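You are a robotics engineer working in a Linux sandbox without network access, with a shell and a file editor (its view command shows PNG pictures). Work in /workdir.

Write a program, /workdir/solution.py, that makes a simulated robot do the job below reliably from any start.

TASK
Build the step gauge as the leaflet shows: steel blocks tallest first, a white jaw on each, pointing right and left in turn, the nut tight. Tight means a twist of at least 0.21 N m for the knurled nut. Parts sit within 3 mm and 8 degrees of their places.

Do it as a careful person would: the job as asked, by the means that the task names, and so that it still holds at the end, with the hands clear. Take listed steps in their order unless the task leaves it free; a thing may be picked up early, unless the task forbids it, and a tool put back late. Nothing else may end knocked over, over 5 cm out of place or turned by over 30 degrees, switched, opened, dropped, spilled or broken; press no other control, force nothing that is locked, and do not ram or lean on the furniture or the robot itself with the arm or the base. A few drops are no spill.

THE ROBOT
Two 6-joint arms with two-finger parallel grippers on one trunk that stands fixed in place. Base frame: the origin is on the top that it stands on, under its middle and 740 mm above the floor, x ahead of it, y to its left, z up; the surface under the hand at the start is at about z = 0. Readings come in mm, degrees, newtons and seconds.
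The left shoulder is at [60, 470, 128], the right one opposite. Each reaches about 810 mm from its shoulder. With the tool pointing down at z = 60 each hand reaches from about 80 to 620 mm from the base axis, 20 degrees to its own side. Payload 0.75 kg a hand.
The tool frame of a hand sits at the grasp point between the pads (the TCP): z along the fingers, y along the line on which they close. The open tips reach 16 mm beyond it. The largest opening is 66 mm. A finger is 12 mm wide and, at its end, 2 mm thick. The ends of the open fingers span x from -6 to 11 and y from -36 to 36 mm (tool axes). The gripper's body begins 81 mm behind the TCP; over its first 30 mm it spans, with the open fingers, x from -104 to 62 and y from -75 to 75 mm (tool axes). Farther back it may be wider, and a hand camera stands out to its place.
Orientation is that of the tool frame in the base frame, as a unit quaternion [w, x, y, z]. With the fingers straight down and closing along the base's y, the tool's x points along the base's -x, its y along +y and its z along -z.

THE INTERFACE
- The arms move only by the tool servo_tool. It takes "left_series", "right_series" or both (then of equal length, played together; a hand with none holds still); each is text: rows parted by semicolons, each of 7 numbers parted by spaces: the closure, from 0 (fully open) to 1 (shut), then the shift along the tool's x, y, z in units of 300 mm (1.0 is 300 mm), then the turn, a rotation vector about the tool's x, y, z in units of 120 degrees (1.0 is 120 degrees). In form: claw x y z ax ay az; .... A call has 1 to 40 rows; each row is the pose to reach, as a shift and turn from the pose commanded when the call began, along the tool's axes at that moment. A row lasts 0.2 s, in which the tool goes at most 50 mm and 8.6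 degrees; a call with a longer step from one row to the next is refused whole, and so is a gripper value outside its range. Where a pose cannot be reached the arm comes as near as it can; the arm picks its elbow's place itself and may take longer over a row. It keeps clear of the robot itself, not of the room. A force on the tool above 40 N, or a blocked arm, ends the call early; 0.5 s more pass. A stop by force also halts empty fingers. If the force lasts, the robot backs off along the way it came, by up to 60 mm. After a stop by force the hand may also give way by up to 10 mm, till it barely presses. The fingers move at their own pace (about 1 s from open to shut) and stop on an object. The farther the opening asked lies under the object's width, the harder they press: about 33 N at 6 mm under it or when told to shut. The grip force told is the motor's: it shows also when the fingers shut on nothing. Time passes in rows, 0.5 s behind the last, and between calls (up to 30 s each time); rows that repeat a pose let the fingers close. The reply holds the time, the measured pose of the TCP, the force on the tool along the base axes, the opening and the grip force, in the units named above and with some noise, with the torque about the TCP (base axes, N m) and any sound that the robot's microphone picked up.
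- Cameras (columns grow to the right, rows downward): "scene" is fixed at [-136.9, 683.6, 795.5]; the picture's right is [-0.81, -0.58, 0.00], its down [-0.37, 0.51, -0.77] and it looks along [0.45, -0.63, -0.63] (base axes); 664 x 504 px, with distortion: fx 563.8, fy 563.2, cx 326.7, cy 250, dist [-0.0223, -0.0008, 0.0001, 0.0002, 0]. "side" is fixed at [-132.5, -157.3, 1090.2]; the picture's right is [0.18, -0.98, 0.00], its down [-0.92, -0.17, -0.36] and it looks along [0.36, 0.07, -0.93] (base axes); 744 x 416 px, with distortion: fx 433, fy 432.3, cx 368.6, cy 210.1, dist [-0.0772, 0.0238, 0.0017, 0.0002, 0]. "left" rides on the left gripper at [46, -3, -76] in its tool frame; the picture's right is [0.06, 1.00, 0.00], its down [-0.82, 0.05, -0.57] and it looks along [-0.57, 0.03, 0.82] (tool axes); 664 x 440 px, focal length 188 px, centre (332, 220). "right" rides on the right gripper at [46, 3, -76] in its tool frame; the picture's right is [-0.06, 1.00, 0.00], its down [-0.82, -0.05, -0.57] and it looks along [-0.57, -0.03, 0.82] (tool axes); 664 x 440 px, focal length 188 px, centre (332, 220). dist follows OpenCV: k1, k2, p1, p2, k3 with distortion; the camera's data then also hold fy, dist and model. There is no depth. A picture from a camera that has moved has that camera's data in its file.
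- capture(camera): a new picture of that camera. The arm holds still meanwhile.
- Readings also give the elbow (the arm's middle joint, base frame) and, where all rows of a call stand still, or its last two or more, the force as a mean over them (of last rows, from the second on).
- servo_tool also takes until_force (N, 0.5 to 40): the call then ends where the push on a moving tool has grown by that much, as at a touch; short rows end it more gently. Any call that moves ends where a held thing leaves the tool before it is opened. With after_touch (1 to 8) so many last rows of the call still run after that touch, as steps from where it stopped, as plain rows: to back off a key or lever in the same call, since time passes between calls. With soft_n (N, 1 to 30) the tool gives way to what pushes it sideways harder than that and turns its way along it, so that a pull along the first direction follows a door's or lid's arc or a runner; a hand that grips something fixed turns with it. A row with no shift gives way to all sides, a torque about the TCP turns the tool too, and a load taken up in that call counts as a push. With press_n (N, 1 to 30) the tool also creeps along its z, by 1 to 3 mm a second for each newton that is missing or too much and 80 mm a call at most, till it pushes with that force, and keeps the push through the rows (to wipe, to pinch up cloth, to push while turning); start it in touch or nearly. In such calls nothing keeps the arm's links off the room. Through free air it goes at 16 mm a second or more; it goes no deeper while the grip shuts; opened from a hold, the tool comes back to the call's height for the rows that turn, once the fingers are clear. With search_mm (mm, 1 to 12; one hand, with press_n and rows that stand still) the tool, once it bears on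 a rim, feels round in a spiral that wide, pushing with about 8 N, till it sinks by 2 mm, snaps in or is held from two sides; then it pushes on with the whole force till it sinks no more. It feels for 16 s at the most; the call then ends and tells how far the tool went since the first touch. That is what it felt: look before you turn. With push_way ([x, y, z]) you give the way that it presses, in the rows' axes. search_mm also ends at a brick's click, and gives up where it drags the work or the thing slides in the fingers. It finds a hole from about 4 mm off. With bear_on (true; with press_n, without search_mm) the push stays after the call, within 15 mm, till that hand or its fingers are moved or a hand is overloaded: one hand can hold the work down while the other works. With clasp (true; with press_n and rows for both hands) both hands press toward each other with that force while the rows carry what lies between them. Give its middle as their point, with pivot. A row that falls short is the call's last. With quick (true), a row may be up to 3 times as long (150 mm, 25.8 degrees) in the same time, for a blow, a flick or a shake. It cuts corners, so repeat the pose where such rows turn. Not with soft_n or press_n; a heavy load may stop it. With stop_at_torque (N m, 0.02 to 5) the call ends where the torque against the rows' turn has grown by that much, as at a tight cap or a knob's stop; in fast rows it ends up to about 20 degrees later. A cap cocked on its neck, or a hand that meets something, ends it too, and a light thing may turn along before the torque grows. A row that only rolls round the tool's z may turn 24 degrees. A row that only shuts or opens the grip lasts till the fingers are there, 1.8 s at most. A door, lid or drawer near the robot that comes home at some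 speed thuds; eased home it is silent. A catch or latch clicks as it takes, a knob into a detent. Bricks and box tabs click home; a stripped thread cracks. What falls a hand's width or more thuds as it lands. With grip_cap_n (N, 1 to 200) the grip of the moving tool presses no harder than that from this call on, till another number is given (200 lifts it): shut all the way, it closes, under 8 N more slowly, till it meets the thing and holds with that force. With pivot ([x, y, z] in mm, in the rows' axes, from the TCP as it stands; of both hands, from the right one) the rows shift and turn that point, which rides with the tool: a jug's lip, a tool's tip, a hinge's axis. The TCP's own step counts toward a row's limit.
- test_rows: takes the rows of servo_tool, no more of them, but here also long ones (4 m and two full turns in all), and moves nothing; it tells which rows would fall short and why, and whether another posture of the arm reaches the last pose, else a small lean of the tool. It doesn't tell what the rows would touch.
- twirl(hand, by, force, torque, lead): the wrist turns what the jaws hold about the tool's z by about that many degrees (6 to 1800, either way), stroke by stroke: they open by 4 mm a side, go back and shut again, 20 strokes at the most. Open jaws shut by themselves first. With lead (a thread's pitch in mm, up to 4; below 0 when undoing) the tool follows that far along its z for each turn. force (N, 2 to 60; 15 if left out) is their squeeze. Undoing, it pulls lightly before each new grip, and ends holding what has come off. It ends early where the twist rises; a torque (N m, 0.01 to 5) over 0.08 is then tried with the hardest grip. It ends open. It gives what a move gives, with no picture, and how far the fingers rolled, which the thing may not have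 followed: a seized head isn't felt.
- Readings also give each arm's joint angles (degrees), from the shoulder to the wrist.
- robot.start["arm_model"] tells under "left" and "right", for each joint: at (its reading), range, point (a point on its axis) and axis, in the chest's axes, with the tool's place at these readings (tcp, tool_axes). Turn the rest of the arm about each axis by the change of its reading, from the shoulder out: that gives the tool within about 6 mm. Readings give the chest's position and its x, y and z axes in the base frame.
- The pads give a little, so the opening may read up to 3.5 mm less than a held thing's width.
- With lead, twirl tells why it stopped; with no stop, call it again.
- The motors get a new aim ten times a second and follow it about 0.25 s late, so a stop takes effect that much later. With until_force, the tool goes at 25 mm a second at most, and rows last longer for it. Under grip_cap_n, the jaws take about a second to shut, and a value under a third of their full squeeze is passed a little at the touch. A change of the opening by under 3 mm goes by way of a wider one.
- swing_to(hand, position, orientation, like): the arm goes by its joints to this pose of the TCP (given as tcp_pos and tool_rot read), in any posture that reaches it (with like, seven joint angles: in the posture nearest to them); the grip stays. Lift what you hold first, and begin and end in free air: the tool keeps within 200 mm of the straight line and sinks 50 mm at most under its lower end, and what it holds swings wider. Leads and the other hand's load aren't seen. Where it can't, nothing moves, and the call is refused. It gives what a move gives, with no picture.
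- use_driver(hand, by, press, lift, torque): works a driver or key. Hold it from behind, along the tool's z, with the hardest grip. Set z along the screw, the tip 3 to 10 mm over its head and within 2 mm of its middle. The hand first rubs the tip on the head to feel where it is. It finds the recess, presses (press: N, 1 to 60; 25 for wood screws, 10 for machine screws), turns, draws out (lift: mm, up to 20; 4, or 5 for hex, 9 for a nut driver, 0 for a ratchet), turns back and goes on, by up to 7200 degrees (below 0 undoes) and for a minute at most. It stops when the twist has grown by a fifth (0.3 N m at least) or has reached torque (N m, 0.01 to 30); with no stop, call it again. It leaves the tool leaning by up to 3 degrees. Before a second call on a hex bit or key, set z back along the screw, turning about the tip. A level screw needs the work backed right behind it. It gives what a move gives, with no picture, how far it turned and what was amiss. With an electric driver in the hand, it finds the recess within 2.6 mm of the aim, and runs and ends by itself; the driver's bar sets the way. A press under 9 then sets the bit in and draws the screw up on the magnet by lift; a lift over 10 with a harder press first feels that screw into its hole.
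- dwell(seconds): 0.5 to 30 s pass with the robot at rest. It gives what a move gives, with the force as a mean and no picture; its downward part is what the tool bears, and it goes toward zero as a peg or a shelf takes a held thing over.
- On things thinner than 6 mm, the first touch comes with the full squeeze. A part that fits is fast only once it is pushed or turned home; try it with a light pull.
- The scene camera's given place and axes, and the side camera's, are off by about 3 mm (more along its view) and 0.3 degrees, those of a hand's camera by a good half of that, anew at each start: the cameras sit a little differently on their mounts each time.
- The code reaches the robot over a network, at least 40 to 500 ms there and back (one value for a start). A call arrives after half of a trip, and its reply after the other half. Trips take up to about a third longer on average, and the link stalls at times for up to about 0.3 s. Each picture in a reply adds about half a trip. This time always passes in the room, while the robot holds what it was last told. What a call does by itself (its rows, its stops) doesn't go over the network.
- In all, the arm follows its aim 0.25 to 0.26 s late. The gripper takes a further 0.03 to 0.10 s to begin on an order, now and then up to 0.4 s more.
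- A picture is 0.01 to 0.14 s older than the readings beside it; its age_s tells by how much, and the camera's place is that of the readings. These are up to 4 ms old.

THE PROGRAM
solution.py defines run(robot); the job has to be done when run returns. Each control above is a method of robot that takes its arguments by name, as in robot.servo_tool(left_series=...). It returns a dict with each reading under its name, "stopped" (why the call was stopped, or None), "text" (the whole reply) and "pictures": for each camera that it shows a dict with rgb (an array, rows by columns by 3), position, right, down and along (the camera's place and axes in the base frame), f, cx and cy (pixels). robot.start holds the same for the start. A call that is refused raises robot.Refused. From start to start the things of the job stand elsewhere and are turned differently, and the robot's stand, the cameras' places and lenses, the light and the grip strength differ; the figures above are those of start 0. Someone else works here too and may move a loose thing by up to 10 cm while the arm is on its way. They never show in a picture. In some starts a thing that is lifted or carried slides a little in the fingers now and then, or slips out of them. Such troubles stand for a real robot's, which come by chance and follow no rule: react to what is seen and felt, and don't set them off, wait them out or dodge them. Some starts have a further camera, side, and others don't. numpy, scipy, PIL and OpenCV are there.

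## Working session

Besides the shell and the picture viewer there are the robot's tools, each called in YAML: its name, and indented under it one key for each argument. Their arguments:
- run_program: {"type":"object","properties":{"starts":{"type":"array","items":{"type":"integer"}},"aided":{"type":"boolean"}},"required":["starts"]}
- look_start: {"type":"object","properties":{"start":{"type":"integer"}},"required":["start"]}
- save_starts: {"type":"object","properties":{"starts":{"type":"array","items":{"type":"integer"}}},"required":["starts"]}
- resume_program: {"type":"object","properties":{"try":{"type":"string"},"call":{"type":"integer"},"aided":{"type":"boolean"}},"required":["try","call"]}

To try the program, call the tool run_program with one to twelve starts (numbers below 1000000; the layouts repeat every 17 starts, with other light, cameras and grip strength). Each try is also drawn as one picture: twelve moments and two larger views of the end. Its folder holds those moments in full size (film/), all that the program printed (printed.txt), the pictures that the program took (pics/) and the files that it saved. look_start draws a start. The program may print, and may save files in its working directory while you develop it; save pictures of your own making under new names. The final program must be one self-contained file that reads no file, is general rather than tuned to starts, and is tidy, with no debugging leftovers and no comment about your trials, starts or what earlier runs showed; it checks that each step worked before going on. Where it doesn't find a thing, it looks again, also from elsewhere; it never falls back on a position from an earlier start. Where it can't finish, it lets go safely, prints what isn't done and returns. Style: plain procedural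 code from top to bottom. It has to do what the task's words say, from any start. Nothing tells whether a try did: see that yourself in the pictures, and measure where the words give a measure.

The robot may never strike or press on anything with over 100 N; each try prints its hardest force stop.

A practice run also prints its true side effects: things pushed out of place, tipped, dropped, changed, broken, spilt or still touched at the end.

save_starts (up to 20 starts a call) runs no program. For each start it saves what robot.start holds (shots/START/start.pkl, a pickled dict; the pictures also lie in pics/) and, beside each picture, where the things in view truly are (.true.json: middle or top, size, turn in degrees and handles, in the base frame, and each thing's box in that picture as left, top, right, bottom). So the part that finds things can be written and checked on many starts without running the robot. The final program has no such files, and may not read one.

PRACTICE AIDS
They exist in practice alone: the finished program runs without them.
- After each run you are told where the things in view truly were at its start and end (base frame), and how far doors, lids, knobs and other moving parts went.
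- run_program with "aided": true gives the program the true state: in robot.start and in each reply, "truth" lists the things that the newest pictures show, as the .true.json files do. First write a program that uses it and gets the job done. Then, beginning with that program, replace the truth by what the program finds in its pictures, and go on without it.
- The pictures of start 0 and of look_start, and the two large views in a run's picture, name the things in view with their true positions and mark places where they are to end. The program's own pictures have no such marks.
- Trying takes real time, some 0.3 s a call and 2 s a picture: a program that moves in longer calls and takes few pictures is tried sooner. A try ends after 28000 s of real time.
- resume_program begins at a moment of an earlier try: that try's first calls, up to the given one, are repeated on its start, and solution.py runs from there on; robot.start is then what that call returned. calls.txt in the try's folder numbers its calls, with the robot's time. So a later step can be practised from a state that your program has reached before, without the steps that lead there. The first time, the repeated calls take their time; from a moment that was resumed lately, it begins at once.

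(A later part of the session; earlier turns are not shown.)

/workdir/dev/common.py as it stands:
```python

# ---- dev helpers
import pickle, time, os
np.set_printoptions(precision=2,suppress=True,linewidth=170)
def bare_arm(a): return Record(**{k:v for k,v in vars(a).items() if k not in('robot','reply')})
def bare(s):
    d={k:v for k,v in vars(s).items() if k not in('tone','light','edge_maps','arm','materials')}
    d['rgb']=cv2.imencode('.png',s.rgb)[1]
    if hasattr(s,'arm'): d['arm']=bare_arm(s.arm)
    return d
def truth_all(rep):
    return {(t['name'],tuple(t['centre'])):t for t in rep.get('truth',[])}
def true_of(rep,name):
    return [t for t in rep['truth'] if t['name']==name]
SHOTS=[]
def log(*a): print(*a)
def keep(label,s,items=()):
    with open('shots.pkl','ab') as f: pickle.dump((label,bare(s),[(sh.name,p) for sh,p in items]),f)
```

```bash
cd /workdir && cat src/p8_act.py src/p9_nut.py; cat dev/t_phys.py dev/fake.py dev/brief.sh dev/showshots.py
```

```text
# ---------------------------------------------------------------- handling

def holds(arm):
    return -4.5 < arm.width - 2 * arm.load.high[1] < 2.5


def measure_hold(arm, shot):
    """Find how the part sits between the fingers; it may have slid or tipped."""
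    shape, guess = arm.load, shot.tool @ arm.hold
    pads = carry(inverse(arm.hold), (4, 0, 9))
    starts = [shot.tool @ shift(4 + x, 0, 9 + z) @ about_y(tip) @ shift(-4, 0, -9) @ arm.hold
              for x, z, tip in grid((0, -2.5, 2.5), (0, 3), (0, -8, 8))]
    fits = [fit([shot], shape, guess, (0.4, 4, 0.4), (2, 0.4, 2), start, shot.tool, pivot=pads, reaches=(4, 3, 2, 1.5, 1, 1))
            for start in starts]
    pose, score = max(fits, key=lambda result: support([shot], shape, result[0])
                      - 0.2 * norm(turn_of(result[0] @ inverse(guess))))
    arm.hold = inverse(shot.tool) @ pose
    return score


def check_hold(arm, shot):
    h0=arm.hold #DEV
    if not holds(arm):
        name, arm.load = arm.load.name, None
        raise Trouble(f"the {name} has left the fingers")
    score = measure_hold(arm, shot)
    log('   hold %.2f'%score,(arm.hold-h0)[:3,3].round(1),'tip %.1f'%turn_of(arm.hold@inverse(h0))[1],'w',arm.width) #DEV
    if score < 0.4:
        raise BadGrip(f"the {arm.load.name} sits badly in the fingers")


def pick_up(cell, part, pick):
    arm, shape = pick.arm, part.shape
    pose = part.pose @ pick.symmetry
    up = way_out(pose @ pick.grip)
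    set_fingers(arm, pick.opening)
    go(cell, arm, frame(40 * up) @ pose @ pick.grip)
    shot, others = look(arm), others_near(cell, part.middle, part)
    steps = np.arange(-9, 9.1, 1)
    start, _ = scan([shot], shape, pose, grid(steps, steps, [0]), others)
    pose, score = fit([shot], shape, start, (0.7, 0.7, 2), (4, 4, 1.2), others=others)
    if score < 0.5:
        return False
    move_thing(part, pose @ inverse(pick.symmetry))
    tool = pose @ pick.grip
    straight(arm, frame(14 * up) @ tool, pace=15)
    settle(arm, frame(14 * up) @ tool, within=1, tries=2)
    straight(arm, tool, pace=8)
    settle(arm, tool, within=1.2, tries=1)
    hold = inverse(tool_now(arm)) @ pose
    hold[1, 3] = inverse(pick.grip)[1, 3]
    hold[:3, :3] = inverse(pick.grip)[:3, :3]
    set_fingers(arm, 0)
    arm.load, arm.hold = shape, hold
    straight(arm, frame(35 * up) @ tool, pace=12, free=False)
    if not holds(arm):
        arm.load = None
        return False
    cell.parts = [other for other in cell.parts if other is not part]
    return True


def put_down(cell, arm, spot, opening):
    go(cell, arm, shift(0, 0, 30) @ spot @ inverse(arm.hold))
    check_hold(arm, look(arm))
    tool = spot @ inverse(arm.hold)
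    straight(arm, shift(0, 0, 10) @ tool, pace=15)
    straight(arm, shift(0, 0, -1) @ tool, pace=6)
    part = make_thing(arm.load, spot)
    set_fingers(arm, opening)
    arm.load = None
    cell.parts.append(part)
    straight(arm, shift(0, 0, 40) @ tool, pace=15, free=False)
    return part


def sight_rod(cell, arm, shot):
    """The base's pose as this arm finds it from here."""
    others = solids_of(cell.built + [Record(shape=arm.load, pose=shot.tool @ arm.hold)])
    pose, score = scan([shot], BASE, cell.base.pose, table_moves(7, 0.75), others)
    for _ in range(2):
        pose, score = fit([shot], BASE, pose, (0.5, 0.5, 1), (3, 3, 1.5), others=others, pivot=(0, 0, 120))
    return pose, score


def hole_place(arm, base):
    """Where the held part's lower mouth is, in the axes of the gauge's base."""
    return (inverse(base) @ tool_now(arm) @ arm.hold)[:3, 3]


def lookouts(cell, arm, spin):
    """Two poses beside the rod from which the camera sees its tip past the held part, at different angles."""
    marks = carry(cell.base.pose, np.vstack([grid((-2, 2), (-2, 2), (ROD_TOP - 8, ROD_TOP)),
                                             grid((-11, 11), (15, 22.5), [REST_TOP])]))
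    screens = [placed(finger, shift(0, side * arm.width / 2, 0)) for finger, side in zip(FINGER, (-1, 1))]
    screens += [placed(planes, arm.hold) for planes in arm.load.solids]
    options, steps = [], range(-52, 53, 13)
    for x, y, z in grid(steps, steps, (2, 14, 30, 50)):
        tool = cell.base.pose @ shift(x, y, LOWEST_HOVER + z) @ spin @ inverse(arm.hold)
        covered = np.any([hidden(carry(inverse(tool), marks), arm.camera[:3, 3], planes, -2) for planes in screens], 0)
        ray = (tool @ arm.camera)[:3, 3] - marks[0]
        options.append(Record(tool=tool, ray=ray / norm(ray), cost=150 * covered.mean() + norm((x, y, z)) + 10 * (z < 9)))
    things, cargo, chosen = obstacles(cell), cargo_points(arm.load, arm.hold), []

    def usable(option):
        joints = joints_for(arm, option.tool)
        return joint_room(joints) > 3 and free_room(arm, joints, things, arm.width, cargo) > 6

    for _ in range(2):
        best = next(filter(usable, cheapest(options, None)), None)
        if best is None:
            raise BadGrip(f"the {arm.load.name} cannot be held over the rod")
        chosen.insert(0, best.tool)
        for option in options:
            option.cost -= 200 * min(0.6, norm(option.ray - best.ray))
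    return chosen


def view_rod(cell, arm, spin):
    """See how the held part and the rod lie; gives the base's pose, with the tip where the sight lines cross."""
    old_tip = carry(cell.base.pose, (0, 0, ROD_TOP))
    firmness, pull, turns = np.eye(3) / 6 ** 2, np.zeros(3), []
    for tool in lookouts(cell, arm, spin):
        go(cell, arm, tool)
        shot = look(arm)
        check_hold(arm, shot)
        base, score = sight_rod(cell, arm, shot)
        log('   base %.2f'%score,carry(inverse(cell.base.pose)@base,(0,0,156)).round(1),turn_of(base@inverse(cell.base.pose)),'from',hole_place(arm,base).round()); keep('hover',shot,[(arm.load,shot.tool@arm.hold),(BASE,base)]) #DEV
        if score > 0.45:
            tip = carry(base, (0, 0, ROD_TOP))
            ray = tip - shot.pose[:3, 3]
            along = np.outer(ray, ray) / (ray @ ray)
            weight = (np.eye(3) - along) / 0.45 ** 2 + along / 2.2 ** 2
            firmness, pull = firmness + weight, pull + weight @ (tip - old_tip)
            turns.append(turn_of(base @ inverse(cell.base.pose)))
    if not turns:
        raise BaseLost("the base is not where it was")
    log('   tip at',(np.linalg.solve(firmness, pull)@cell.base.pose[:3,:3]).round(1)) #DEV
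    return frame(np.linalg.solve(firmness, pull)) @ turned(cell.base.pose, np.mean(turns, 0) * (0.5, 0.5, 1), old_tip)


def wiggle(arm, tool, radius):
    """Press lightly toward a pose while circling round it."""
    circle = [shift(*point[:2], 0) @ tool for point in ring(radius, 0, 6)]
    follow(arm, [joints_for(arm, pose) for pose in circle + circle[:1] + [tool]], pace=1.6, free=False)


def press_on(arm, base, tool):
    """From the pose in which the part just meets the tip, press on little by little; True if the rod goes in."""
    hold = arm.hold
    for depth in (2, 5, 8, 12):
        goal = frame(-depth * base[:3, 2]) @ tool
        straight(arm, goal, pace=2.5, free=depth < 4)
        b=hole_place(arm,base) #DEV
        if hole_place(arm, base)[2] > ROD_TOP - 3:
            wiggle(arm, goal, 1.8)
        check_hold(arm, look(arm))
        place = hole_place(arm, base)
        log('   depth',depth,b.round(1),place.round(1),arm.reply[arm.name+'_force']) #DEV
        if place[2] < ROD_TOP - (2.8 if arm.load is NUT else 5):
            return norm(place[:2]) < 5
        if place[2] > ROD_TOP - 2.5 and (depth > 7 or norm(turn_of(arm.hold @ inverse(hold))) > 3):
            return False
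    return False


def hold_over_tip(cell, arm, spin, aim):
    """Bring the part's hole just over the rod; gives the base's pose and the tool's pose at the touch."""
    base = view_rod(cell, arm, spin)
    touch = base @ shift(*aim, ROD_TOP) @ spin @ inverse(arm.hold)
    if rod_cost(arm, touch, obstacles(cell), arm.load, ROD_TOP)[1] is None:
        raise BadGrip(f"the {arm.load.name} has shifted too far in the fingers")
    straight(arm, shift(0, 0, 9) @ touch, pace=12)
    straight(arm, shift(0, 0, 3) @ touch, pace=6)
    settle(arm, shift(0, 0, 3) @ touch, within=0.8, tries=3)
    log('   aim',np.array(aim),'above',hole_place(arm,base).round(1)) #DEV
    return base, touch


def find_tip(cell, arm, spin):
    """Feel for the rod's tip with the part's hole, round the place that the camera gives; gives the base's pose."""
    for aim in [(0, 0), (0, 0), *ring(2, 0, 4)[:, :2], (0, 0), *ring(3.5, 0, 6)[:, :2]]:
        base, touch = hold_over_tip(cell, arm, spin, aim)
        if press_on(arm, base, touch):
            return base
        lift_off(arm, base)
    raise BadGrip(f"the {arm.load.name} does not go onto the rod")


def slide_down(arm, base, spin, level):
    """Slide the part down the rod in steps, going along with where the rod guides it; gives what is left to go."""
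    def lowered(step):
        return base @ frame(hole_place(arm, base) - (0, 0, step)) @ spin @ inverse(arm.hold)

    def left():
        return hole_place(arm, base)[2] - level

    stalls = 0
    while stalls < 4:
        before = left()
        step = min(before + 2.5, 10 if before + level > ROD_TOP - 28 else 18)
        straight(arm, lowered(step), pace=5, free=False)
        log('    slide',hole_place(arm,base).round(1),'step %.1f'%step,arm.reply[arm.name+'_force']) #DEV
        if left() < 3 or before - left() < 0.45 * step:
            check_hold(arm, look(arm))
            if left() < 3 + stalls:
                break
            stalls += 1
            straight(arm, lowered(-1), pace=4, free=False)
            wiggle(arm, lowered(6), 1.2)
            log('    unjam',hole_place(arm,base).round(1),arm.reply[arm.name+'_force']) #DEV
    return left()


def lift_off(arm, base):
    """Raise the part till it is clear of the rod's tip."""
    straight(arm, frame((ROD_TOP + 12 - hole_place(arm, base)[2]) * base[:3, 2]) @ tool_now(arm), pace=6, free=False)


def put_on_rod(cell, arm, spin):
    shape, level = arm.load, stack_top(cell)
    seat = shift(0, 0, level) @ spin
    base = find_tip(cell, arm, spin)
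    drop = rod_cost(arm, base @ seat @ inverse(arm.hold), obstacles(cell), shape, level)[1] or 0
    left = slide_down(arm, base, spin, level + drop) + drop
    log('   down',round(left,1),'drop',drop,hole_place(arm,base).round(1),level) #DEV
    if left > 7 and level + left > ROD_TOP - 26:
        lift_off(arm, base)
        raise BadGrip(f"the {shape.name} sticks at the top of the rod")
    set_fingers(arm, 2 * shape.high[1] + 12)
    arm.load = None
    cell.built.append(make_thing(shape, cell.base.pose @ seat))
    lift_off(arm, base)


# ---------------------------------------------------------------- the nut

TIGHT = 0.275  # N m at the wrist: the 0.21 asked for, the wrist's own friction and a margin
ROLL_END = 152


def roll(arm, by, step, sink=0.0, **options):
    """Roll the wrist alone, sinking along the fingers meanwhile."""
    count = int(abs(by) / step) + 1
    rows = [frame((0, 0, sink * min(1, k / 3)), (0, 0, by * k / count)) for k in range(1, count + 1)]
    done = send(arm, np.eye(4), rows + rows[-1:] * 2, **options)
    arm.goal = arm.read
    return done


def straddle_nut(arm, base, nut):
    """Open the fingers, roll back and set them round the nut again; gives the nut's pose as seen."""
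    def stance():
        return frame((*nut[:2, 3], base[2, 3] + ROD_TOP + 17), (0, 0, heading(-tool_now(arm)[:, 0]))) @ DOWN

    set_fingers(arm, 50)
    straight(arm, stance(), pace=6)
    roll(arm, -ROLL_END - arm.read[5], 22)
    shot = look(arm)
    fits = [fit([shot], NUT, nut, 2, 3, start=shift(x, y, 0) @ nut, reaches=(5, 4, 3, 2, 1.5, 1, 1))
            for x, y in grid((0, -3, 3), (0, -3, 3))]
    nut, score = best_few(fits, 1)[0]
    log('   nut %.2f'%score,carry(inverse(base),nut[:3,3]).round(1),'lean %.1f'%lean_of(nut),'t',arm.reply['t']); keep('nut',shot,[(NUT,nut),(BASE,base)]) #DEV
    if score < 0.45:
        raise Trouble("the nut is not on the rod")
    settle(arm, stance(), within=0.9)
    set_fingers(arm, 0)
    if not 22 < arm.width < 30:
        raise Trouble("the fingers have missed the nut")
    return nut


def draw_tight(arm):
    """Turn on in small steps, bearing down so that the base stays put; gives the twist reached."""
    twists = [0, 0, 0]
    roll(arm, 0, 4, sink=4)
    while arm.read[5] < ROLL_END and np.mean(twists[-3:]) < TIGHT and sum(twist > 0.24 for twist in twists) < 7:
        roll(arm, 7 if max(twists) > 0.15 else 14, 5)
        twists.append(arm.reply[arm.name + "_moment"][2])
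    log('   twists',twists[3:],'J6 %.0f'%arm.read[5]) #DEV
    roll(arm, -2, 4, sink=-6)
    return np.mean(twists[-3:])


def screw_on(cell, arm, spin):
    """Start the nut on the thread and turn it, stroke by stroke, till it is down and tight."""
    base = find_tip(cell, arm, spin)
    nut = frame((tool_now(arm) @ arm.hold)[:3, 3])
    free_running = roll(arm, ROLL_END - arm.read[5], 15, stop_at_torque=0.15)
    arm.load = None
    cell.built.append(make_thing(NUT, nut))
    twist = 0
    for _ in range(16):
        nut = straddle_nut(arm, base, nut)
        high = carry(inverse(base), nut[:3, 3])[2] - (stack_top(cell) - NUT.height)
        if free_running or high > 3:
            free_running = roll(arm, ROLL_END - arm.read[5], 15, sink=2.5, stop_at_torque=0.1)
            log('   stroke',free_running,'J6 %.0f'%arm.read[5],arm.reply[arm.name+'_moment'],carry(inverse(base),tool_now(arm)[:3,3]).round(1)) #DEV
        else:
            twist = draw_tight(arm)
            if twist > 0.25:
                break
    set_fingers(arm, 50)
    straight(arm, shift(0, 0, 30) @ tool_now(arm), pace=10)
    if twist <= 0.25:
        raise Trouble("the nut does not come tight")
    print(f"The nut is tight with about {twist:.2f} N m.")
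NAMES={'thirty':0,'twenty-four':1,'eighteen':2,'twelve':3}
def shape_of(t):
    return JAW if t['name']=='ceramic jaw' else NUT if 'nut' in t['name'] else BLOCKS[NAMES[t['name'].split()[0]]] if t['name'].endswith('block') else None
def dev_setup(robot,n):
    import sys; sys.path.insert(0,'/workdir'); from dev.layouts import layout
    cell=dev_cell(robot); T=layout(n)
    for a in cell.arms:
        follow(a,[joints_for(a,shift(0,0,max(0,290-a.read_pose[2,3]))@a.read_pose)]); follow(a,[a.home])
    flat=lambda t:shift(*t['centre'][:2],0)@about_z(t['yaw'])
    cell.base=make_thing(BASE,flat([t for t in T if t['name']=='step gauge base'][0]))
    lf=[t for t in T if 'leaflet' in t['name']]
    cell.fixtures.append(fixture('leaflet',flat(lf[0]) if lf else shift(560,0,0)@about_z(-90),((-210,-97,0),(210,97,90)),((-210,-65,0),(210,97,180)),((-210,-33,0),(210,97,265))))
    calibrate(cell,(1,1,.5))
    for t in T:
        if 'board' in t['name']: cell.fixtures.append(make_thing(JAW_BOARD if 'jaw' in t['name'] else BLOCK_BOARD,flat(t)))
        elif shape_of(t): 
            p=make_thing(shape_of(t),frame(t['centre'],(0,0,t['yaw']))@frame(-shape_of(t).middle)); p.tilt=t['tilt']; cell.parts.append(p)
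    return cell
def save_state(cell,name):
    c=Record(**{**vars(cell),'robot':None,'arms':[bare_arm(a) for a in cell.arms]})
    pickle.dump(c,open(name+'.pkl','wb')); print('STATE',name,'t',max(a.reply['t'] for a in cell.arms))
def load_state(robot,path):
    cell=pickle.load(open(path,'rb')); cell.robot=robot
    S={s.name:s for s in BLOCKS+[JAW,NUT,BASE]}
    for a in cell.arms:
        a.robot=robot; a.reply={'t':0}
        if a.load is not None: a.load=S[a.load.name]
    for p in cell.parts+cell.built+[cell.base]: p.shape=S[p.shape.name]
    r=robot.dwell(seconds=0.5)
    for a in cell.arms: note(a,r)
    return cell
def tell(arm,label,names=None):
    r=arm.reply
    print('  %-10s t%.0f'%(label,r['t']),'F',np.array(r[arm.name+'_force']),'w',arm.width,r['stopped'] or '',[(t['name'][:8],t['centre'],t['yaw'],t['tilt']) for t in r.get('truth',[]) if norm(np.array(t['centre'])-tool_now(arm)[:3,3])<45 or 'base' in t['name']] if names else '')
def snap(arm,label,items=()):
    s=look(arm); keep(label,s,items); return s
def bring(cell,part):
    for _ in range(4):
        t0=time.process_time(); plan=plan_for(cell,part); pk=plan.pick; g=pk.grip
        print(part.shape.name,pk.arm.name,'lean',round(heading((-g[2,2],-g[0,2]))),'flip',int(g[0,0]>0),'cost %.0f'%plan.cost,'open',pk.opening,'relay' if plan.rod is None else 'drop %d'%plan.rod.drop,'%.1fs'%(time.process_time()-t0))
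        p0=part.pose; ok=pick_up(cell,part,pk); print('  picked',ok,pk.arm.width,(part.pose-p0)[:3,3],turn_of(part.pose@inverse(p0)))
        if not ok: raise Trouble('pick')
        if plan.rod: return plan.rod
        part=put_down(cell,pk.arm,plan.spot,42)
# kinematic stand-in for the robot, to try code offline
class FakeRobot:
    def __init__(s,n):
        s.start=pickle.load(open(f'/workdir/shots/{n}/start.pkl','rb')); s.r={k:v for k,v in s.start.items()}; s.r['stopped']=None; s.calls=0; s.P={}
        for a in('left','right'):
            w,*ax=s.r[a+'_tool_rot']; s.P[a]=frame(s.r[a+'_tcp_pos'],np.array(ax)/norm(ax)*2*np.degrees(np.arctan2(norm(ax),w)))
    def servo_tool(s,**k):
        from scipy.spatial.transform import Rotation
        s.calls+=1
        for a in('left','right'):
            if a+'_series' in k:
                rows=np.array([r.split() for r in k[a+'_series'].split(';')],float); r=rows[-1]; s.r['t']+=.2*len(rows)+.5
                P=s.P[a]=s.P[a]@frame(r[1:4]*300,r[4:]*120); q=Rotation.from_matrix(P[:3,:3]).as_quat()
                s.r[a+'_tcp_pos']=list(P[:3,3]); s.r[a+'_tool_rot']=[q[3],*q[:3]]; s.r[a+'_gripper_width']=66*(1-r[0])
        return dict(s.r)
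    def capture(s,camera):
        p=dict(s.start['pictures'][camera])
        if camera in s.P:
            w,*ax=s.start[camera+'_tool_rot']; P0=frame(s.start[camera+'_tcp_pos'],np.array(ax)/norm(ax)*2*np.degrees(np.arctan2(norm(ax),w)))
            M=s.P[camera]@inverse(P0); p['position']=carry(M,p['position'])
            for k in('right','down','along'): p[k]=M[:3,:3]@p[k]
        return dict(s.r,pictures={camera:p})
#!/bin/bash
grep -v "^   hold\|slide" /workdir/runs/$1*/printed.txt | sed 's/  */ /g; s/\[ /[/g' | cut -c1-${2:-75}
exec(open('/workdir/dev/load.py').read())
S={s.name:s for s in BLOCKS+[JAW,NUT,BASE,JAW_BOARD,BLOCK_BOARD]}
L=kept(sys.argv[1]); ims=[]
sel=sys.argv[2].split(',') if len(sys.argv)>2 and sys.argv[2]!='-' else None
for k,(label,d,items) in enumerate(L):
    if sel and not any(label.startswith(x) or x==str(k) for x in sel): continue
    s=revive(d); ims.append(crop(s,carry(s.tool,(8,0,35)),110,int(sys.argv[3]) if len(sys.argv)>3 else 330,[(S[n],p) for n,p in items],'%d %s'%(k,label)))
sheet(ims,max(1,1900//ims[0].shape[1]) if len(ims)>3 else len(ims))
```

```bash
cd /workdir && cat dev/load.py dev/layouts.py dev/sv2.py dev/id4.py dev/plan1.py dev/t_sv.py; ls shots runs; python3 dev/layouts.py | head -80
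```

```text
import sys,glob,pickle,time
for f in sorted(glob.glob('/workdir/src/p*.py')): exec(compile(open(f).read(),f,'exec'))
np.set_printoptions(precision=2,suppress=True,linewidth=170)
def draw(shot,shape,pose,im,sc=1,o=(0,0),col=(0,255,255),others=()):
    W,T=outline(shot,shape,pose,others); T=T*.5; o=np.array(o)
    for a,b in zip(project(shot,W-T),project(shot,W+T)):
        cv2.line(im,tuple((((a-o+.5)*sc-.5)*8).astype(int)),tuple((((b-o+.5)*sc-.5)*8).astype(int)),col,1,cv2.LINE_AA,3)
def crop(shot,point,half,size,items=(),text=''):
    c=project(shot,np.array(point,float)).round().astype(int); o=c-half; sc=size/(2*half)
    P=cv2.copyMakeBorder(shot.rgb[:,:,::-1],600,600,600,600,cv2.BORDER_CONSTANT); o=o.clip(-590,500)
    im=cv2.resize(P[o[1]+600:o[1]+600+2*half,o[0]+600:o[0]+600+2*half],(size,size),interpolation=cv2.INTER_CUBIC)
    for k,(shape,pose) in enumerate(items): draw(shot,shape,pose,im,sc,o,[(0,255,255),(255,0,255),(255,255,0)][k%3])
    im=im[::-1,::-1].copy(); cv2.putText(im,text,(2,12),0,.42,(0,0,255),1); return im
def sheet(ims,cols,out='/workdir/dev/v.png'):
    H=max(i.shape[0] for i in ims);W=max(i.shape[1] for i in ims); g=np.zeros(((len(ims)+cols-1)//cols*H,cols*W,3),np.uint8)
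    for k,i in enumerate(ims): g[k//cols*H:k//cols*H+i.shape[0],k%cols*W:k%cols*W+i.shape[1]]=i
    cv2.imwrite(out,g)
def revive(d):
    d=dict(d); rgb=cv2.imdecode(d['rgb'],1)
    s=Record(**d); s.rgb=rgb; s.light=cv2.GaussianBlur(((rgb.astype(np.float32)+10)/265)**2.2,(0,0),0.6); s.tone=tone_of(s.light); s.edge_maps=None; s.materials=None
    return s
def data(n,name='data.pkl'):
    f=sorted(glob.glob(f'/workdir/runs/*_start{n}/{name}'))[-1]
    return pickle.load(open(f,'rb'))
def log(*a): pass
def keep(*a): pass
def kept(run):
    f=open(sorted(glob.glob('/workdir/runs/%s*/shots.pkl'%run))[-1],'rb'); L=[]
    while f.peek(1): L.append(pickle.load(f))
    return L
SV=(34,36,37,39,41,42,45,47,49,50)
def svdata(n,calibrated):
    D=data(n,'sv.pkl'); D['survey']=[revive(d) for d in D['survey']]; D['fixed']=[revive(d) for d in D['fixed']]; D['cal']=[revive(d) for d in D['cal']]
    if calibrated:
        for s in D['survey']+D['cal']: s.arm=[a for a in D['arms'] if a.name==s.arm.name][0]; place_shot(s)
    sys.path.insert(0,'/workdir'); from dev.layouts import layout
    T={(t['name'],tuple(t['centre'])):t for t in layout(D['layout'])+D['truth']}; D['truth']=list(T.values())
    if D['layout']==0: D['truth'].append(dict(name='step gauge leaflet',centre=[564,-121,133],yaw=-91))
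    if D['layout']==16: D['truth']+=[dict(name='step gauge leaflet',centre=[481,-21,133],yaw=-78),dict(name='jaw board',centre=[201,-173,8],yaw=-89)]
    D['pose']=lambda name:[shift(*t['centre'][:2],0)@about_z(t['yaw']) for t in D['truth'] if name in t['name']][0]
    return D
def err(a,b,mod=360): return '(%.0f,%.0f|%.1f)'%(*(a-b)[:2,3],(heading(a[:,0])-heading(b[:,0])+mod/2)%mod-mod/2)
COL=np.array([(60,120,60),(40,110,200),(0,220,255),(255,255,255),(40,40,40),(0,0,200)],float)
def mapim(sh): return np.tensordot(sh,COL,(0,0)).astype(np.uint8)[::-1,::-1].copy()
import json,glob,pickle
def layout(n):
    T={}
    for f in glob.glob(f'/workdir/shots/{n}/pics/*.true.json'):
        for t in json.load(open(f))['things']:
            T[(t['name'],tuple(t['centre']))]=t
    return [T[k] for k in sorted(T)]
if __name__=='__main__':
    sh={'step gauge base':'B','thirty millimetre block':'30','twenty-four millimetre block':'24','eighteen millimetre block':'18','twelve millimetre block':'12','ceramic jaw':'j','knurled nut':'N','jaw board':'JB','block board':'BB'}
    for n in range(17):
        st=pickle.load(open(f'/workdir/shots/{n}/start.pkl','rb'))
        print(n,'side' in st['pictures'],' '.join('%s(%d,%d,%d|%d%s)'%(sh.get(t['name'],t['name'][:4]),*t['centre'],t['yaw'],'' if not t['tilt'] else ',t%d'%t['tilt']) for t in layout(n)))
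exec(open('/workdir/dev/load.py').read()); exec(open('/workdir/dev/common.py').read()); exec(open('/workdir/dev/fake.py').read())
cell=make_cell(FakeRobot(4)); rise_home(cell)
for v in range(3):
    for s in survey(cell,v): print(v,s.tool[:3,3].round(),s.read.round(),round(joint_room(s.read)))
print(cell.robot.r['t'])
exec(open('/workdir/dev/load.py').read()); exec(open('/workdir/dev/fake.py').read()); exec(open('/workdir/dev/t_phys.py').read().split('def dev_setup')[0])
rng=np.random.default_rng(1); cell=make_cell(FakeRobot(0)); notes=[]
def log(*a): notes.append(' '.join(str(x).strip() for x in a).replace('np.float64',''))
for n in map(int,sys.argv[1:]):
    D=data(n); fl=lambda t:shift(*t['centre'][:2],0)@about_z(t['yaw'])
    cell.base=make_thing(BASE,D['base']); cell.boards=[make_thing(JAW_BOARD if 'jaw' in t['name'] else BLOCK_BOARD,fl(t)) for t in D['truth'] if 'board' in t['name']]
    for t,sh in D['close']:
        if not sh: continue
        S=[revive(d) for d in sh]; c=np.array(t['centre']); near=(c+rng.uniform(-7,7,3))*(1,1,0); t0=time.time(); notes.clear()
        F=identify(cell,S,near,ORDER); sh=shape_of(t)
        if not F: print(n,t['name'],'NONE',notes); continue
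        f=best_of(F); mod=360 if sh is JAW else 90; tilt=min(lean_of(f.pose),180-lean_of(f.pose)); dy=0 if sh is NUT else (heading(f.pose[:,0])-t['yaw']+mod/2)%mod-mod/2
        bad=f.shape is not sh or abs(tilt-t['tilt'])>6 or (abs(dy)>6 and t['tilt']<30)
        if bad or f.score<0.62: print(n,sh.name[:3],'BAD' if bad else 'low',[round(x.merit) for x in F],'%.2f'%f.score,(carry(f.pose,f.shape.middle)-c).round(),'yaw %.0f tilt %.0f/%d'%(dy,tilt,t['tilt']),notes,'%.0fs'%(time.time()-t0))
exec(open('/workdir/dev/load.py').read()); exec(open('/workdir/dev/common.py').read())
sys.path.insert(0,'/workdir'); from dev.layouts import layout
for n in map(int,sys.argv[1:]):
    st=pickle.load(open(f'shots/{n}/start.pkl','rb')); cell=dev_cell(Record(start=st))
    b=[t for t in layout(n) if t['name']=='step gauge base'][0]; cell.base=make_thing(BASE,shift(*b['centre'][:2],0)@about_z(b['yaw']))
    level=20; print('layout',n); t0=time.time()
    for shape in [BLOCKS[0],JAW,BLOCKS[1],JAW,BLOCKS[2],JAW,BLOCKS[3],JAW,NUT]:
        out=[]
        for arm in cell.arms:
            for k,(g,c) in enumerate(grips_of(shape)):
                for seat in seats_of(cell,shape,level):
                    cost,drop=rod_cost(arm,seat@g,obstacles(cell),shape,level)
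                    if cost<1e9: out.append((cost+c,arm.name[0],round(heading((g[2,2]*-1,g[0,2]*-1))),round(carry(g,(4,0,15.3))[0]),int(g[0,0]>0),drop))
        out.sort(); print(' ',shape.name,len(out),' '.join('%s%d/%d/f%d/d%d:%.0f'%(*o[1:],o[0]) for o in out[:7]))
        cell.built.append(make_thing(shape,seats_of(cell,shape,level)[0])); level+=shape.height
    print(time.time()-t0)
def layout_of(T):
    import sys; sys.path.insert(0,'/workdir'); from dev.layouts import layout
    for n in range(17):
        L={(t['name'],tuple(t['centre'])):t for t in layout(n)}
        if sum(k in L for k in T)>=len(T)/2: return n,{**L,**T}
def run(robot):
    cell=make_cell(robot); n,T=layout_of(truth_all(robot.start))
    rise_home(cell)
    shots=survey(cell); fixed=fixed_shots(robot)
    for a in cell.arms: T.update(truth_all(a.reply))
    b=[t for t in T.values() if t['name']=='step gauge base'][0]
    flat=lambda t:shift(*t['centre'][:2],0)@about_z(t['yaw'])
    cell.base=make_thing(BASE,flat(b))
    lf=[t for t in T.values() if 'leaflet' in t['name']]
    cell.leaflet=make_thing(LEAFLET,flat(lf[0]) if lf else shift(520,0,0)@about_z(-90))
    out=dict(fixed=[bare(s) for s in fixed],survey=[bare(s) for s in shots])
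    views,misses=calibrate(cell,(3,3,1))
    print('layout',n,'scores',np.array([v.score for v in views]).round(1),'miss',misses.max().round(1),'base',(cell.base.pose-flat(b))[:2,3],'t',cell.arms[1].reply['t'],'leaf',bool(lf))
    out.update(cal=[bare(v.shot) for v in views],base=cell.base.pose,arms=[bare_arm(a) for a in cell.arms],truth=list(T.values()),layout=n)
    pickle.dump(out,open('sv.pkl','wb'))
runs:
002_start1
003_start12
004_start12
005_start0
006_start0
006_start1
006_start2
006_start6
007_start1
008_start0
008_start4
009_start18
009_start19
009_start20
009_start22
009_start23
009_start24
009_start25
009_start28
010_start0
011_start0
012_start0
013_start0
014_start0
015_start0
016_start0
017_start0
018_start0
019_start0
020_start0
021_start0
022_start0
023_start0
024_start0
026_start34
026_start36
026_start37
026_start39
026_start41
026_start42
026_start45
026_start47
026_start49
026_start50

shots:
0
1
10
11
12
13
14
15
16
2
3
4
5
6
7
8
9
0 True BB(353,146,6|-83) j(173,-325,5|-32) j(215,-188,21|85) j(357,-179,17|-26,t29) j(379,-325,5|-138) 18(368,168,21|152) JB(256,-177,8|-84) N(246,-401,9|-143) B(249,-37,78|-7) 30(367,75,27|154) 12(125,5,6|-142) 24(158,200,12|-124)
1 True BB(367,226,6|-93) j(200,-163,5|-15) j(291,-75,5|-12) j(379,-64,5|158) j(451,-138,16|116,t18) 18(401,231,21|116) JB(356,-177,8|-94) N(433,-291,9|-15) B(192,52,78|-148) step(605,17,133|-87) 30(410,155,27|-130) 12(253,152,6|43) 24(252,280,12|-98)
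2 True BB(284,263,6|-72) j(131,-238,17|30,t18) j(159,-101,9|-117,t7) j(268,-158,18|-155,t33) j(400,-237,5|125) 18(328,306,21|59) JB(170,-189,8|-83) N(26,-229,9|-179) B(236,18,78|22) 30(327,240,27|-78) 12(92,148,6|-174) 24(141,309,12|-129)
3 True BB(334,364,6|-117) j(205,-49,15|93,t19) j(295,-23,16|-120,t18) j(325,-152,9|-27,t7) j(376,-30,14|-144,t16) 18(322,316,21|-2) JB(309,-72,8|-101) N(203,-276,9|-39) B(112,134,78|-97) step(621,65,133|-80) 30(365,212,15|91) 12(421,234,6|120) 24(315,371,24|-66)
4 True BB(291,275,6|-106) j(248,-251,15|83,t17) j(261,-82,5|144) j(357,-193,21|-85) j(384,-74,5|47) 18(330,368,12|167,t90) JB(332,-195,8|-85) N(370,-322,9|89) B(151,50,78|45) step(577,-48,133|-90) 30(321,170,15|-81) 12(282,59,6|127) 24(159,262,12|152)
5 True BB(322,345,6|-83) j(189,-52,9|154,t10) j(260,-28,5|-80) j(366,-74,14|-66,t15) j(388,-208,10|125,t8) 18(302,389,21|-97) JB(300,-130,8|-90) N(153,-149,9|129) B(265,110,78|96) step(551,69,133|-90) 30(434,304,12|-174,t90) 12(195,260,6|144) 24(203,313,12|8)
6 True BB(223,184,6|-58) j(271,-231,17|161,t10) j(349,-149,5|155) j(409,-264,20|-50,t18) j(444,-141,5|174) 18(410,318,9|114) JB(350,-230,8|-90) N(113,-157,9|-87) B(211,-17,78|-59) step(611,12,133|-96) 30(315,135,15|133) 12(213,202,18|155) 24(151,203,24|-131)
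7 True BB(288,330,6|-92) j(176,-110,14|-170,t15) j(261,-36,5|-122) j(357,-34,5|21) j(395,-131,13|-11) 18(304,434,9|1) JB(300,-130,8|-90) N(349,-232,9|-145) B(274,139,78|77) step(550,153,133|-85) 30(347,286,27|127) 12(65,240,6|-65) 24(183,378,12|82)
8 True BB(195,352,6|-90) j(140,-237,15|58,t24) j(263,-250,5|55) j(294,-41,5|12) j(375,-51,5|87) 18(289,350,12|166,t90) JB(229,-172,8|-62) N(223,-287,9|-139) B(149,83,78|-60) step(543,130,133|-94) 30(333,261,15|-121) 12(280,190,6|55) 24(205,415,24|85)
9 True BB(268,365,6|-77) j(96,-70,15|1,t21) j(241,-74,21|153) j(268,-219,5|151) j(370,-46,5|175) 18(314,433,21|84) JB(202,-75,8|-87) N(188,-175,9|67) B(314,107,78|-158) step(561,190,133|-81) 30(327,219,15|-8) 12(243,295,18|-76) 24(203,406,24|6)
10 True BB(243,165,6|-77) j(194,-156,17|-65,t18) j(291,-315,5|-22) j(309,-204,21|-93) j(387,-269,13|124,t14) 18(437,272,9|-83) JB(284,-203,8|-93) N(284,-402,9|166) B(236,-27,78|71) 30(433,166,15|-156) 12(395,76,6|-126) 24(250,204,24|-162)
11 True BB(381,349,6|-78) j(212,-155,5|-42) j(313,-234,13|-122,t14) j(424,-214,15|162,t18) j(448,-82,5|-27) 18(466,351,15|92,t37) JB(359,-170,8|-85) N(341,-319,9|150) B(217,40,78|54) step(627,39,133|-90) 30(485,253,12|-140,t90) 12(301,205,6|75) 24(245,310,12|24)
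12 True BB(249,193,6|-83) j(102,-146,5|130) j(195,-234,20|103,t11) j(298,-227,21|-94) j(341,-109,5|-129) 18(321,288,9|-86) JB(273,-225,8|-94) N(112,-331,9|98) B(186,-9,78|95) step(506,-101,133|-92) 30(263,239,27|-3) 12(249,156,18|35) 24(161,331,12|100)
13 True BB(336,344,6|-108) j(154,-37,19|-12,t16) j(228,-30,20|93,t12) j(240,-248,5|-95) j(311,-104,9|53,t21) 18(326,246,12|-7,t90) JB(199,-48,8|-86) N(363,-225,9|114) B(330,92,78|11) step(555,49,133|-93) 30(353,221,15|37) 12(125,98,6|-152) 24(292,385,24|5)
14 True BB(384,296,6|-79) j(224,-87,5|-41) j(325,-180,21|-90) j(380,-84,5|99) j(444,-146,19|171,t38) 18(409,299,21|166) JB(350,-180,8|-90) N(261,-283,9|165) B(254,108,78|90) step(647,45,133|-79) 30(408,170,15|-127) 12(332,93,6|51) 24(330,303,24|86)
15 True BB(255,205,6|-93) j(227,-284,9|52,t7) j(296,-153,5|180) j(382,-263,21|-74) j(424,-220,21|-82) 18(401,350,9|-44) JB(358,-270,8|-74) N(251,-403,9|-102) B(338,-53,78|39) 30(283,182,27|-159) 12(228,244,18|-161) 24(350,320,12|-148)
16 True BB(206,231,6|-70) j(48,-189,5|114) j(152,-260,5|177) j(178,-99,10|75,t8) j(250,-74,5|162) 18(213,304,21|110) N(197,-314,9|-127) B(132,44,78|-101) 30(249,210,27|-76) 12(-30,158,6|-15) 24(74,318,12|-114)
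```

View /workdir/start0/pics/000_scene.png

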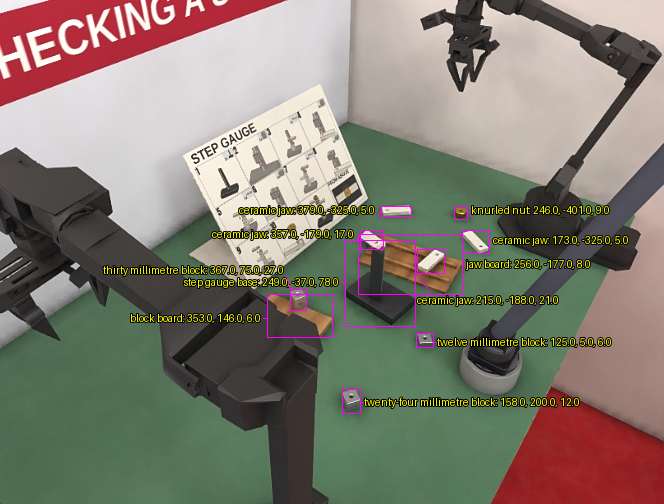

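```bash
cd /workdir && ls runs/024_start0 runs/009_start22 runs/003_start12; for d in runs/003_start12 runs/004_start12 runs/009_start22 runs/005_start0 runs/024_start0; do echo == $d; ls $d | tr '\n' ' '; grep -il "someone\|moved" $d/*.txt $d/*.json 2>/dev/null; done; grep -rhi "someone" runs/*/*.txt | head
```

```text
runs/003_start12:
calls.txt
film
film.png
pics
printed.txt
solution.py

runs/009_start22:
calls.txt
data.pkl
film
film.png
pics
printed.txt
solution.py

runs/024_start0:
calls.txt
film
film.png
pics
printed.txt
shots.pkl
solution.py
== runs/003_start12
calls.txt film film.png pics printed.txt solution.py == runs/004_start12
calls.txt film film.png log.pkl pics printed.txt solution.py == runs/009_start22
calls.txt data.pkl film film.png pics printed.txt solution.py == runs/005_start0
calls.txt film film.png log.pkl pics printed.txt solution.py steps.pkl == runs/024_start0
calls.txt film film.png pics printed.txt shots.pkl solution.py 
```

```bash
cd /workdir && OMP_NUM_THREADS=1 python3 dev/sv2.py
```

```text
0 [345. 420. 301.] [-10. -12.  89.  -0. 103.  90.] 18
0 [440. 293. 301.] [-25.   7.  68.  -0.  95.   0.] 26
0 [374. 121. 301.] [-48.  14.  59.  -0.  92.   0.] 29
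0 [201.  85. 299.] [-70.   5.  71.  -1.  95.   0.] 26
0 [228. 269. 299.] [-50. -17.  94.   0. 103.  -0.] 18
0 [ 50. 181. 301.] [-92. -12.  89.  -0. 103. -90.] 18
0 [ 345. -420.  301.] [ 10. -12.  89.   0. 103. -90.] 18
0 [ 440. -293.  301.] [25.  7. 68.  0. 95. -0.] 26
0 [ 374. -121.  301.] [48. 14. 59.  0. 92. -0.] 29
0 [201. -85. 299.] [70.  5. 71.  1. 95. -0.] 26
0 [ 228. -269.  299.] [ 50. -17.  94.  -0. 103.   0.] 18
0 [  50. -181.  301.] [ 92. -12.  89.   0. 103.  90.] 18
1 [315. 466. 300.] [ -1. -18.  95.  -0. 103.  90.] 18
1 [430. 364. 301.] [-16.  -0.  77.  -0.  93.   0.] 28
1 [398. 197. 301.] [-39.   6.  70.  -0.  89.   0.] 32
1 [242. 142. 300.] [-61.  -2.  79.  -0.  93.   0.] 28
1 [231. 321. 299.] [-41. -23.  99.   0. 104.  -0.] 17
1 [ 91. 217. 301.] [-83. -18.  95.  -0. 103. -90.] 18
1 [ 315. -466.  300.] [  1. -18.  95.   0. 103. -90.] 18
1 [ 430. -364.  301.] [16. -0. 77.  0. 93.  0.] 28
1 [ 398. -197.  301.] [39.  6. 70.  0. 89. -0.] 32
1 [ 242. -142.  300.] [61. -2. 79.  0. 93. -0.] 28
1 [ 231. -321.  299.] [ 41. -23.  99.  -0. 104.   0.] 17
1 [  91. -217.  301.] [ 83. -18.  95.   0. 103.  90.] 18
2 [279. 399. 300.] [-18. -23.  99.  -0. 104.  90.] 17
2 [361. 275. 302.] [-33.  -6.  83.  -0.  92.   0.] 29
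2 [289. 131. 301.] [-56.   1.  76.  -0.  88.   0.] 33
2 [133. 127. 300.] [-78.  -7.  85.  -0.  92.   0.] 29
2 [166. 299. 299.] [-58. -28. 103.   0. 105.  -0.] 16
2 [ 20. 244. 301.] [-100.  -23.   99.   -0.  104.  -90.] 17
2 [ 279. -399.  300.] [ 18. -23.  99.   0. 104. -90.] 17
2 [ 361. -275.  302.] [33. -6. 83.  0. 92. -0.] 29
2 [ 289. -131.  301.] [56.  1. 76.  0. 88. -0.] 33
2 [ 133. -127.  300.] [78. -7. 85.  0. 92. -0.] 29
2 [ 166. -299.  299.] [ 58. -28. 103.  -0. 105.   0.] 16
2 [  20. -244.  301.] [100. -23.  99.   0. 104.  90.] 17
216.00000000000003
```

```bash
cd /workdir && cat runs/024_start0/printed.txt | cut -c1-150; echo; dev/brief.sh 022 110 | head -60
```

```text
nut right lean 0 flip 1 cost 12 open 44 drop 0 0.2s
  picked True 26.7 [-7.19 -2.45 -1.36] [0.05 0.12 0.  ]
   hold 0.81 [ 1.  -0.3 -0.5] tip 4.9 w 26.7
   base 0.72 [ -1.3   2.  156. ] [-0.11  0.4   0.37] from [ 16. -56. 166.]
   hold 0.77 [-0.1 -0.   0.3] tip 0.3 w 26.7
   base 0.66 [  0.7  -0.6 157. ] [0.1  0.55 0.32] from [ -1.  27. 178.]
   tip at [-0.  -0.6  2.5]
   aim [0 0] above [  0.4  -0.4 159.2]
   hold 0.81 [ 0.   0.1 -0.2] tip -0.1 w 26.7
   depth 2 [ -0.4  -0.4 155.1] [ -1.9  -1.  155.2] [0.9, 1.2, -0.6]
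   hold 0.79 [ 0.3 -0.  -0. ] tip 0.9 w 26.7
   depth 5 [ -0.8  -0.5 153.8] [ -0.5  -0.6 153.1] [3.0, 5.7, 4.2]
   nut 0.80 [  0.2  -0.4 150.7] lean 0.5 t 1024.0
   stroke True J6 151 [-0.09, 0.07, 0.01] [  0.5  -0.6 172.3]
   nut 0.78 [  0.3  -0.6 149.9] lean 0.8 t 1045.5
   stroke True J6 152 [-0.1, -0.05, 0.07] [  0.9  -2.  170.2]
   nut 0.80 [  0.1  -0.8 149.1] lean 1.2 t 1067.1
   stroke True J6 152 [0.16, 0.13, 0.05] [  0.3  -0.8 172.1]
   nut 0.79 [  0.2  -0.6 148.1] lean 1.1 t 1086.7
   stroke True J6 152 [-0.18, 0.14, 0.03] [  0.6  -0.8 171.7]
   nut 0.80 [ -0.3  -0.7 147. ] lean 1.3 t 1104.2
   stroke True J6 151 [-0.22, 0.15, 0.06] [  0.7  -0.9 171.7]
   nut 0.79 [  0.1  -0.6 146.6] lean 1.2 t 1121.8
   stroke True J6 152 [-0.02, 0.09, 0.05] [  0.8  -1.2 172.6]
   nut 0.79 [ -0.   -0.7 145.1] lean 1.2 t 1143.7
   stroke True J6 152 [0.07, -0.07, 0.09] [  0.7  -1.8 172.8]
   nut 0.80 [  0.4  -0.4 145.2] lean 1.2 t 1165.6
   stroke False J6 -115 [0.03, -0.07, -0.08] [  0.9  -0.9 173.6]
   nut 0.78 [  0.2  -0.8 144.8] lean 1.5 t 1177.1
   twists [0.15, 0.11, 0.16, 0.19, 0.19, 0.24, 0.24, 0.24, 0.28, 0.33] J6 -63
The nut is tight with about 0.28 N m.
  truth [('step gau', [250.0, -36.0, 78.0], -7.0, 0), ('ceramic ', [228.0, -33.0, 141.0], 171.0, 0), ('knurled ', [250.0, -36.0, 155.0], -90.0, 0)]

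 twirl 1030.8 ['fingers rolled: 180.0', 'strokes: 2'] 41.8 [0.03, 0.02, 0.01]
 truth [('step gau', [250.0, -36.0, 78.0], -7.0, 0), ('ceramic ', [228.0, -34.0, 140.0], 173.0, 8), ('knurled 
 nut 0.80 [-0.6 -0.3 151.8] lean 0.8
[-1.82 -1.24 173.52] 110.00447146104814
 twirl 1128.5 ['fingers rolled: 535.0', 'strokes: 4', 'stopped: the grip shut on nothing'] 35.1 [0.18, -0.01, 
[-3.26 4.36 160.71] 82.25693994931143
 truth [('step gau', [250.0, -36.0, 78.0], -7.0, 0), ('ceramic ', [228.0, -33.0, 140.0], 171.0, 6), ('knurled 
 nut 0.74 [-0.1 -0.7 149.5] lean 1.0
[-1.99 -1.56 172.92] 57.474145918781474
 twirl 1219.8 ['fingers rolled: 331.0', 'strokes: 6'] 65.7 [-0.06, -0.05, -0.01]
[4.8 -0.04 170. ] 175.26015775532682
 truth [('step gau', [250.0, -36.0, 78.0], -7.0, 0), ('ceramic ', [228.0, -33.0, 140.0], 171.0, 7), ('knurled 
 nut 0.76 [-0.5 -0.6 149. ] lean 1.1
[0.49 -0.38 172.16] 123.58996319536315
 twirl 1316.3 ['fingers rolled: 463.0', 'strokes: 5'] 65.5 [0.0, 0.03, 0.01]
[0.38 -0.07 165.33] 158.47718912209046
 truth [('step gau', [250.0, -36.0, 78.0], -7.0, 0), ('ceramic ', [228.0, -33.0, 140.0], 171.0, 5), ('knurled 
 nut 0.79 [-0.5 -1. 147.8] lean 1.9
[-0.75 -0.92 170.79] 110.99514977483088
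 twirl 1397.0 ['fingers rolled: 580.0', 'strokes: 7'] 42.1 [0.09, 0.01, -0.01]
[1.86 -1.74 163.43] 156.82975484574362
 truth [('step gau', [249.0, -36.0, 78.0], -7.0, 0), ('ceramic ', [227.0, -34.0, 141.0], 173.0, 1), ('knurled 
 nut 0.80 [-0.5 -1.4 146.1] lean 2.4
[-0.82 -1.23 172.66] 110.00216389959124
 twirl 1439.5 ['fingers rolled: 254.0', 'strokes: 3', 'stopped: the twist at the wrist rose to the torque aske
[-6.14 3.3 169.15] 124.51753575907529
 truth [('step gau', [249.0, -37.0, 78.0], -7.0, 0), ('ceramic ', [228.0, -34.0, 141.0], 173.0, 0), ('knurled 
```

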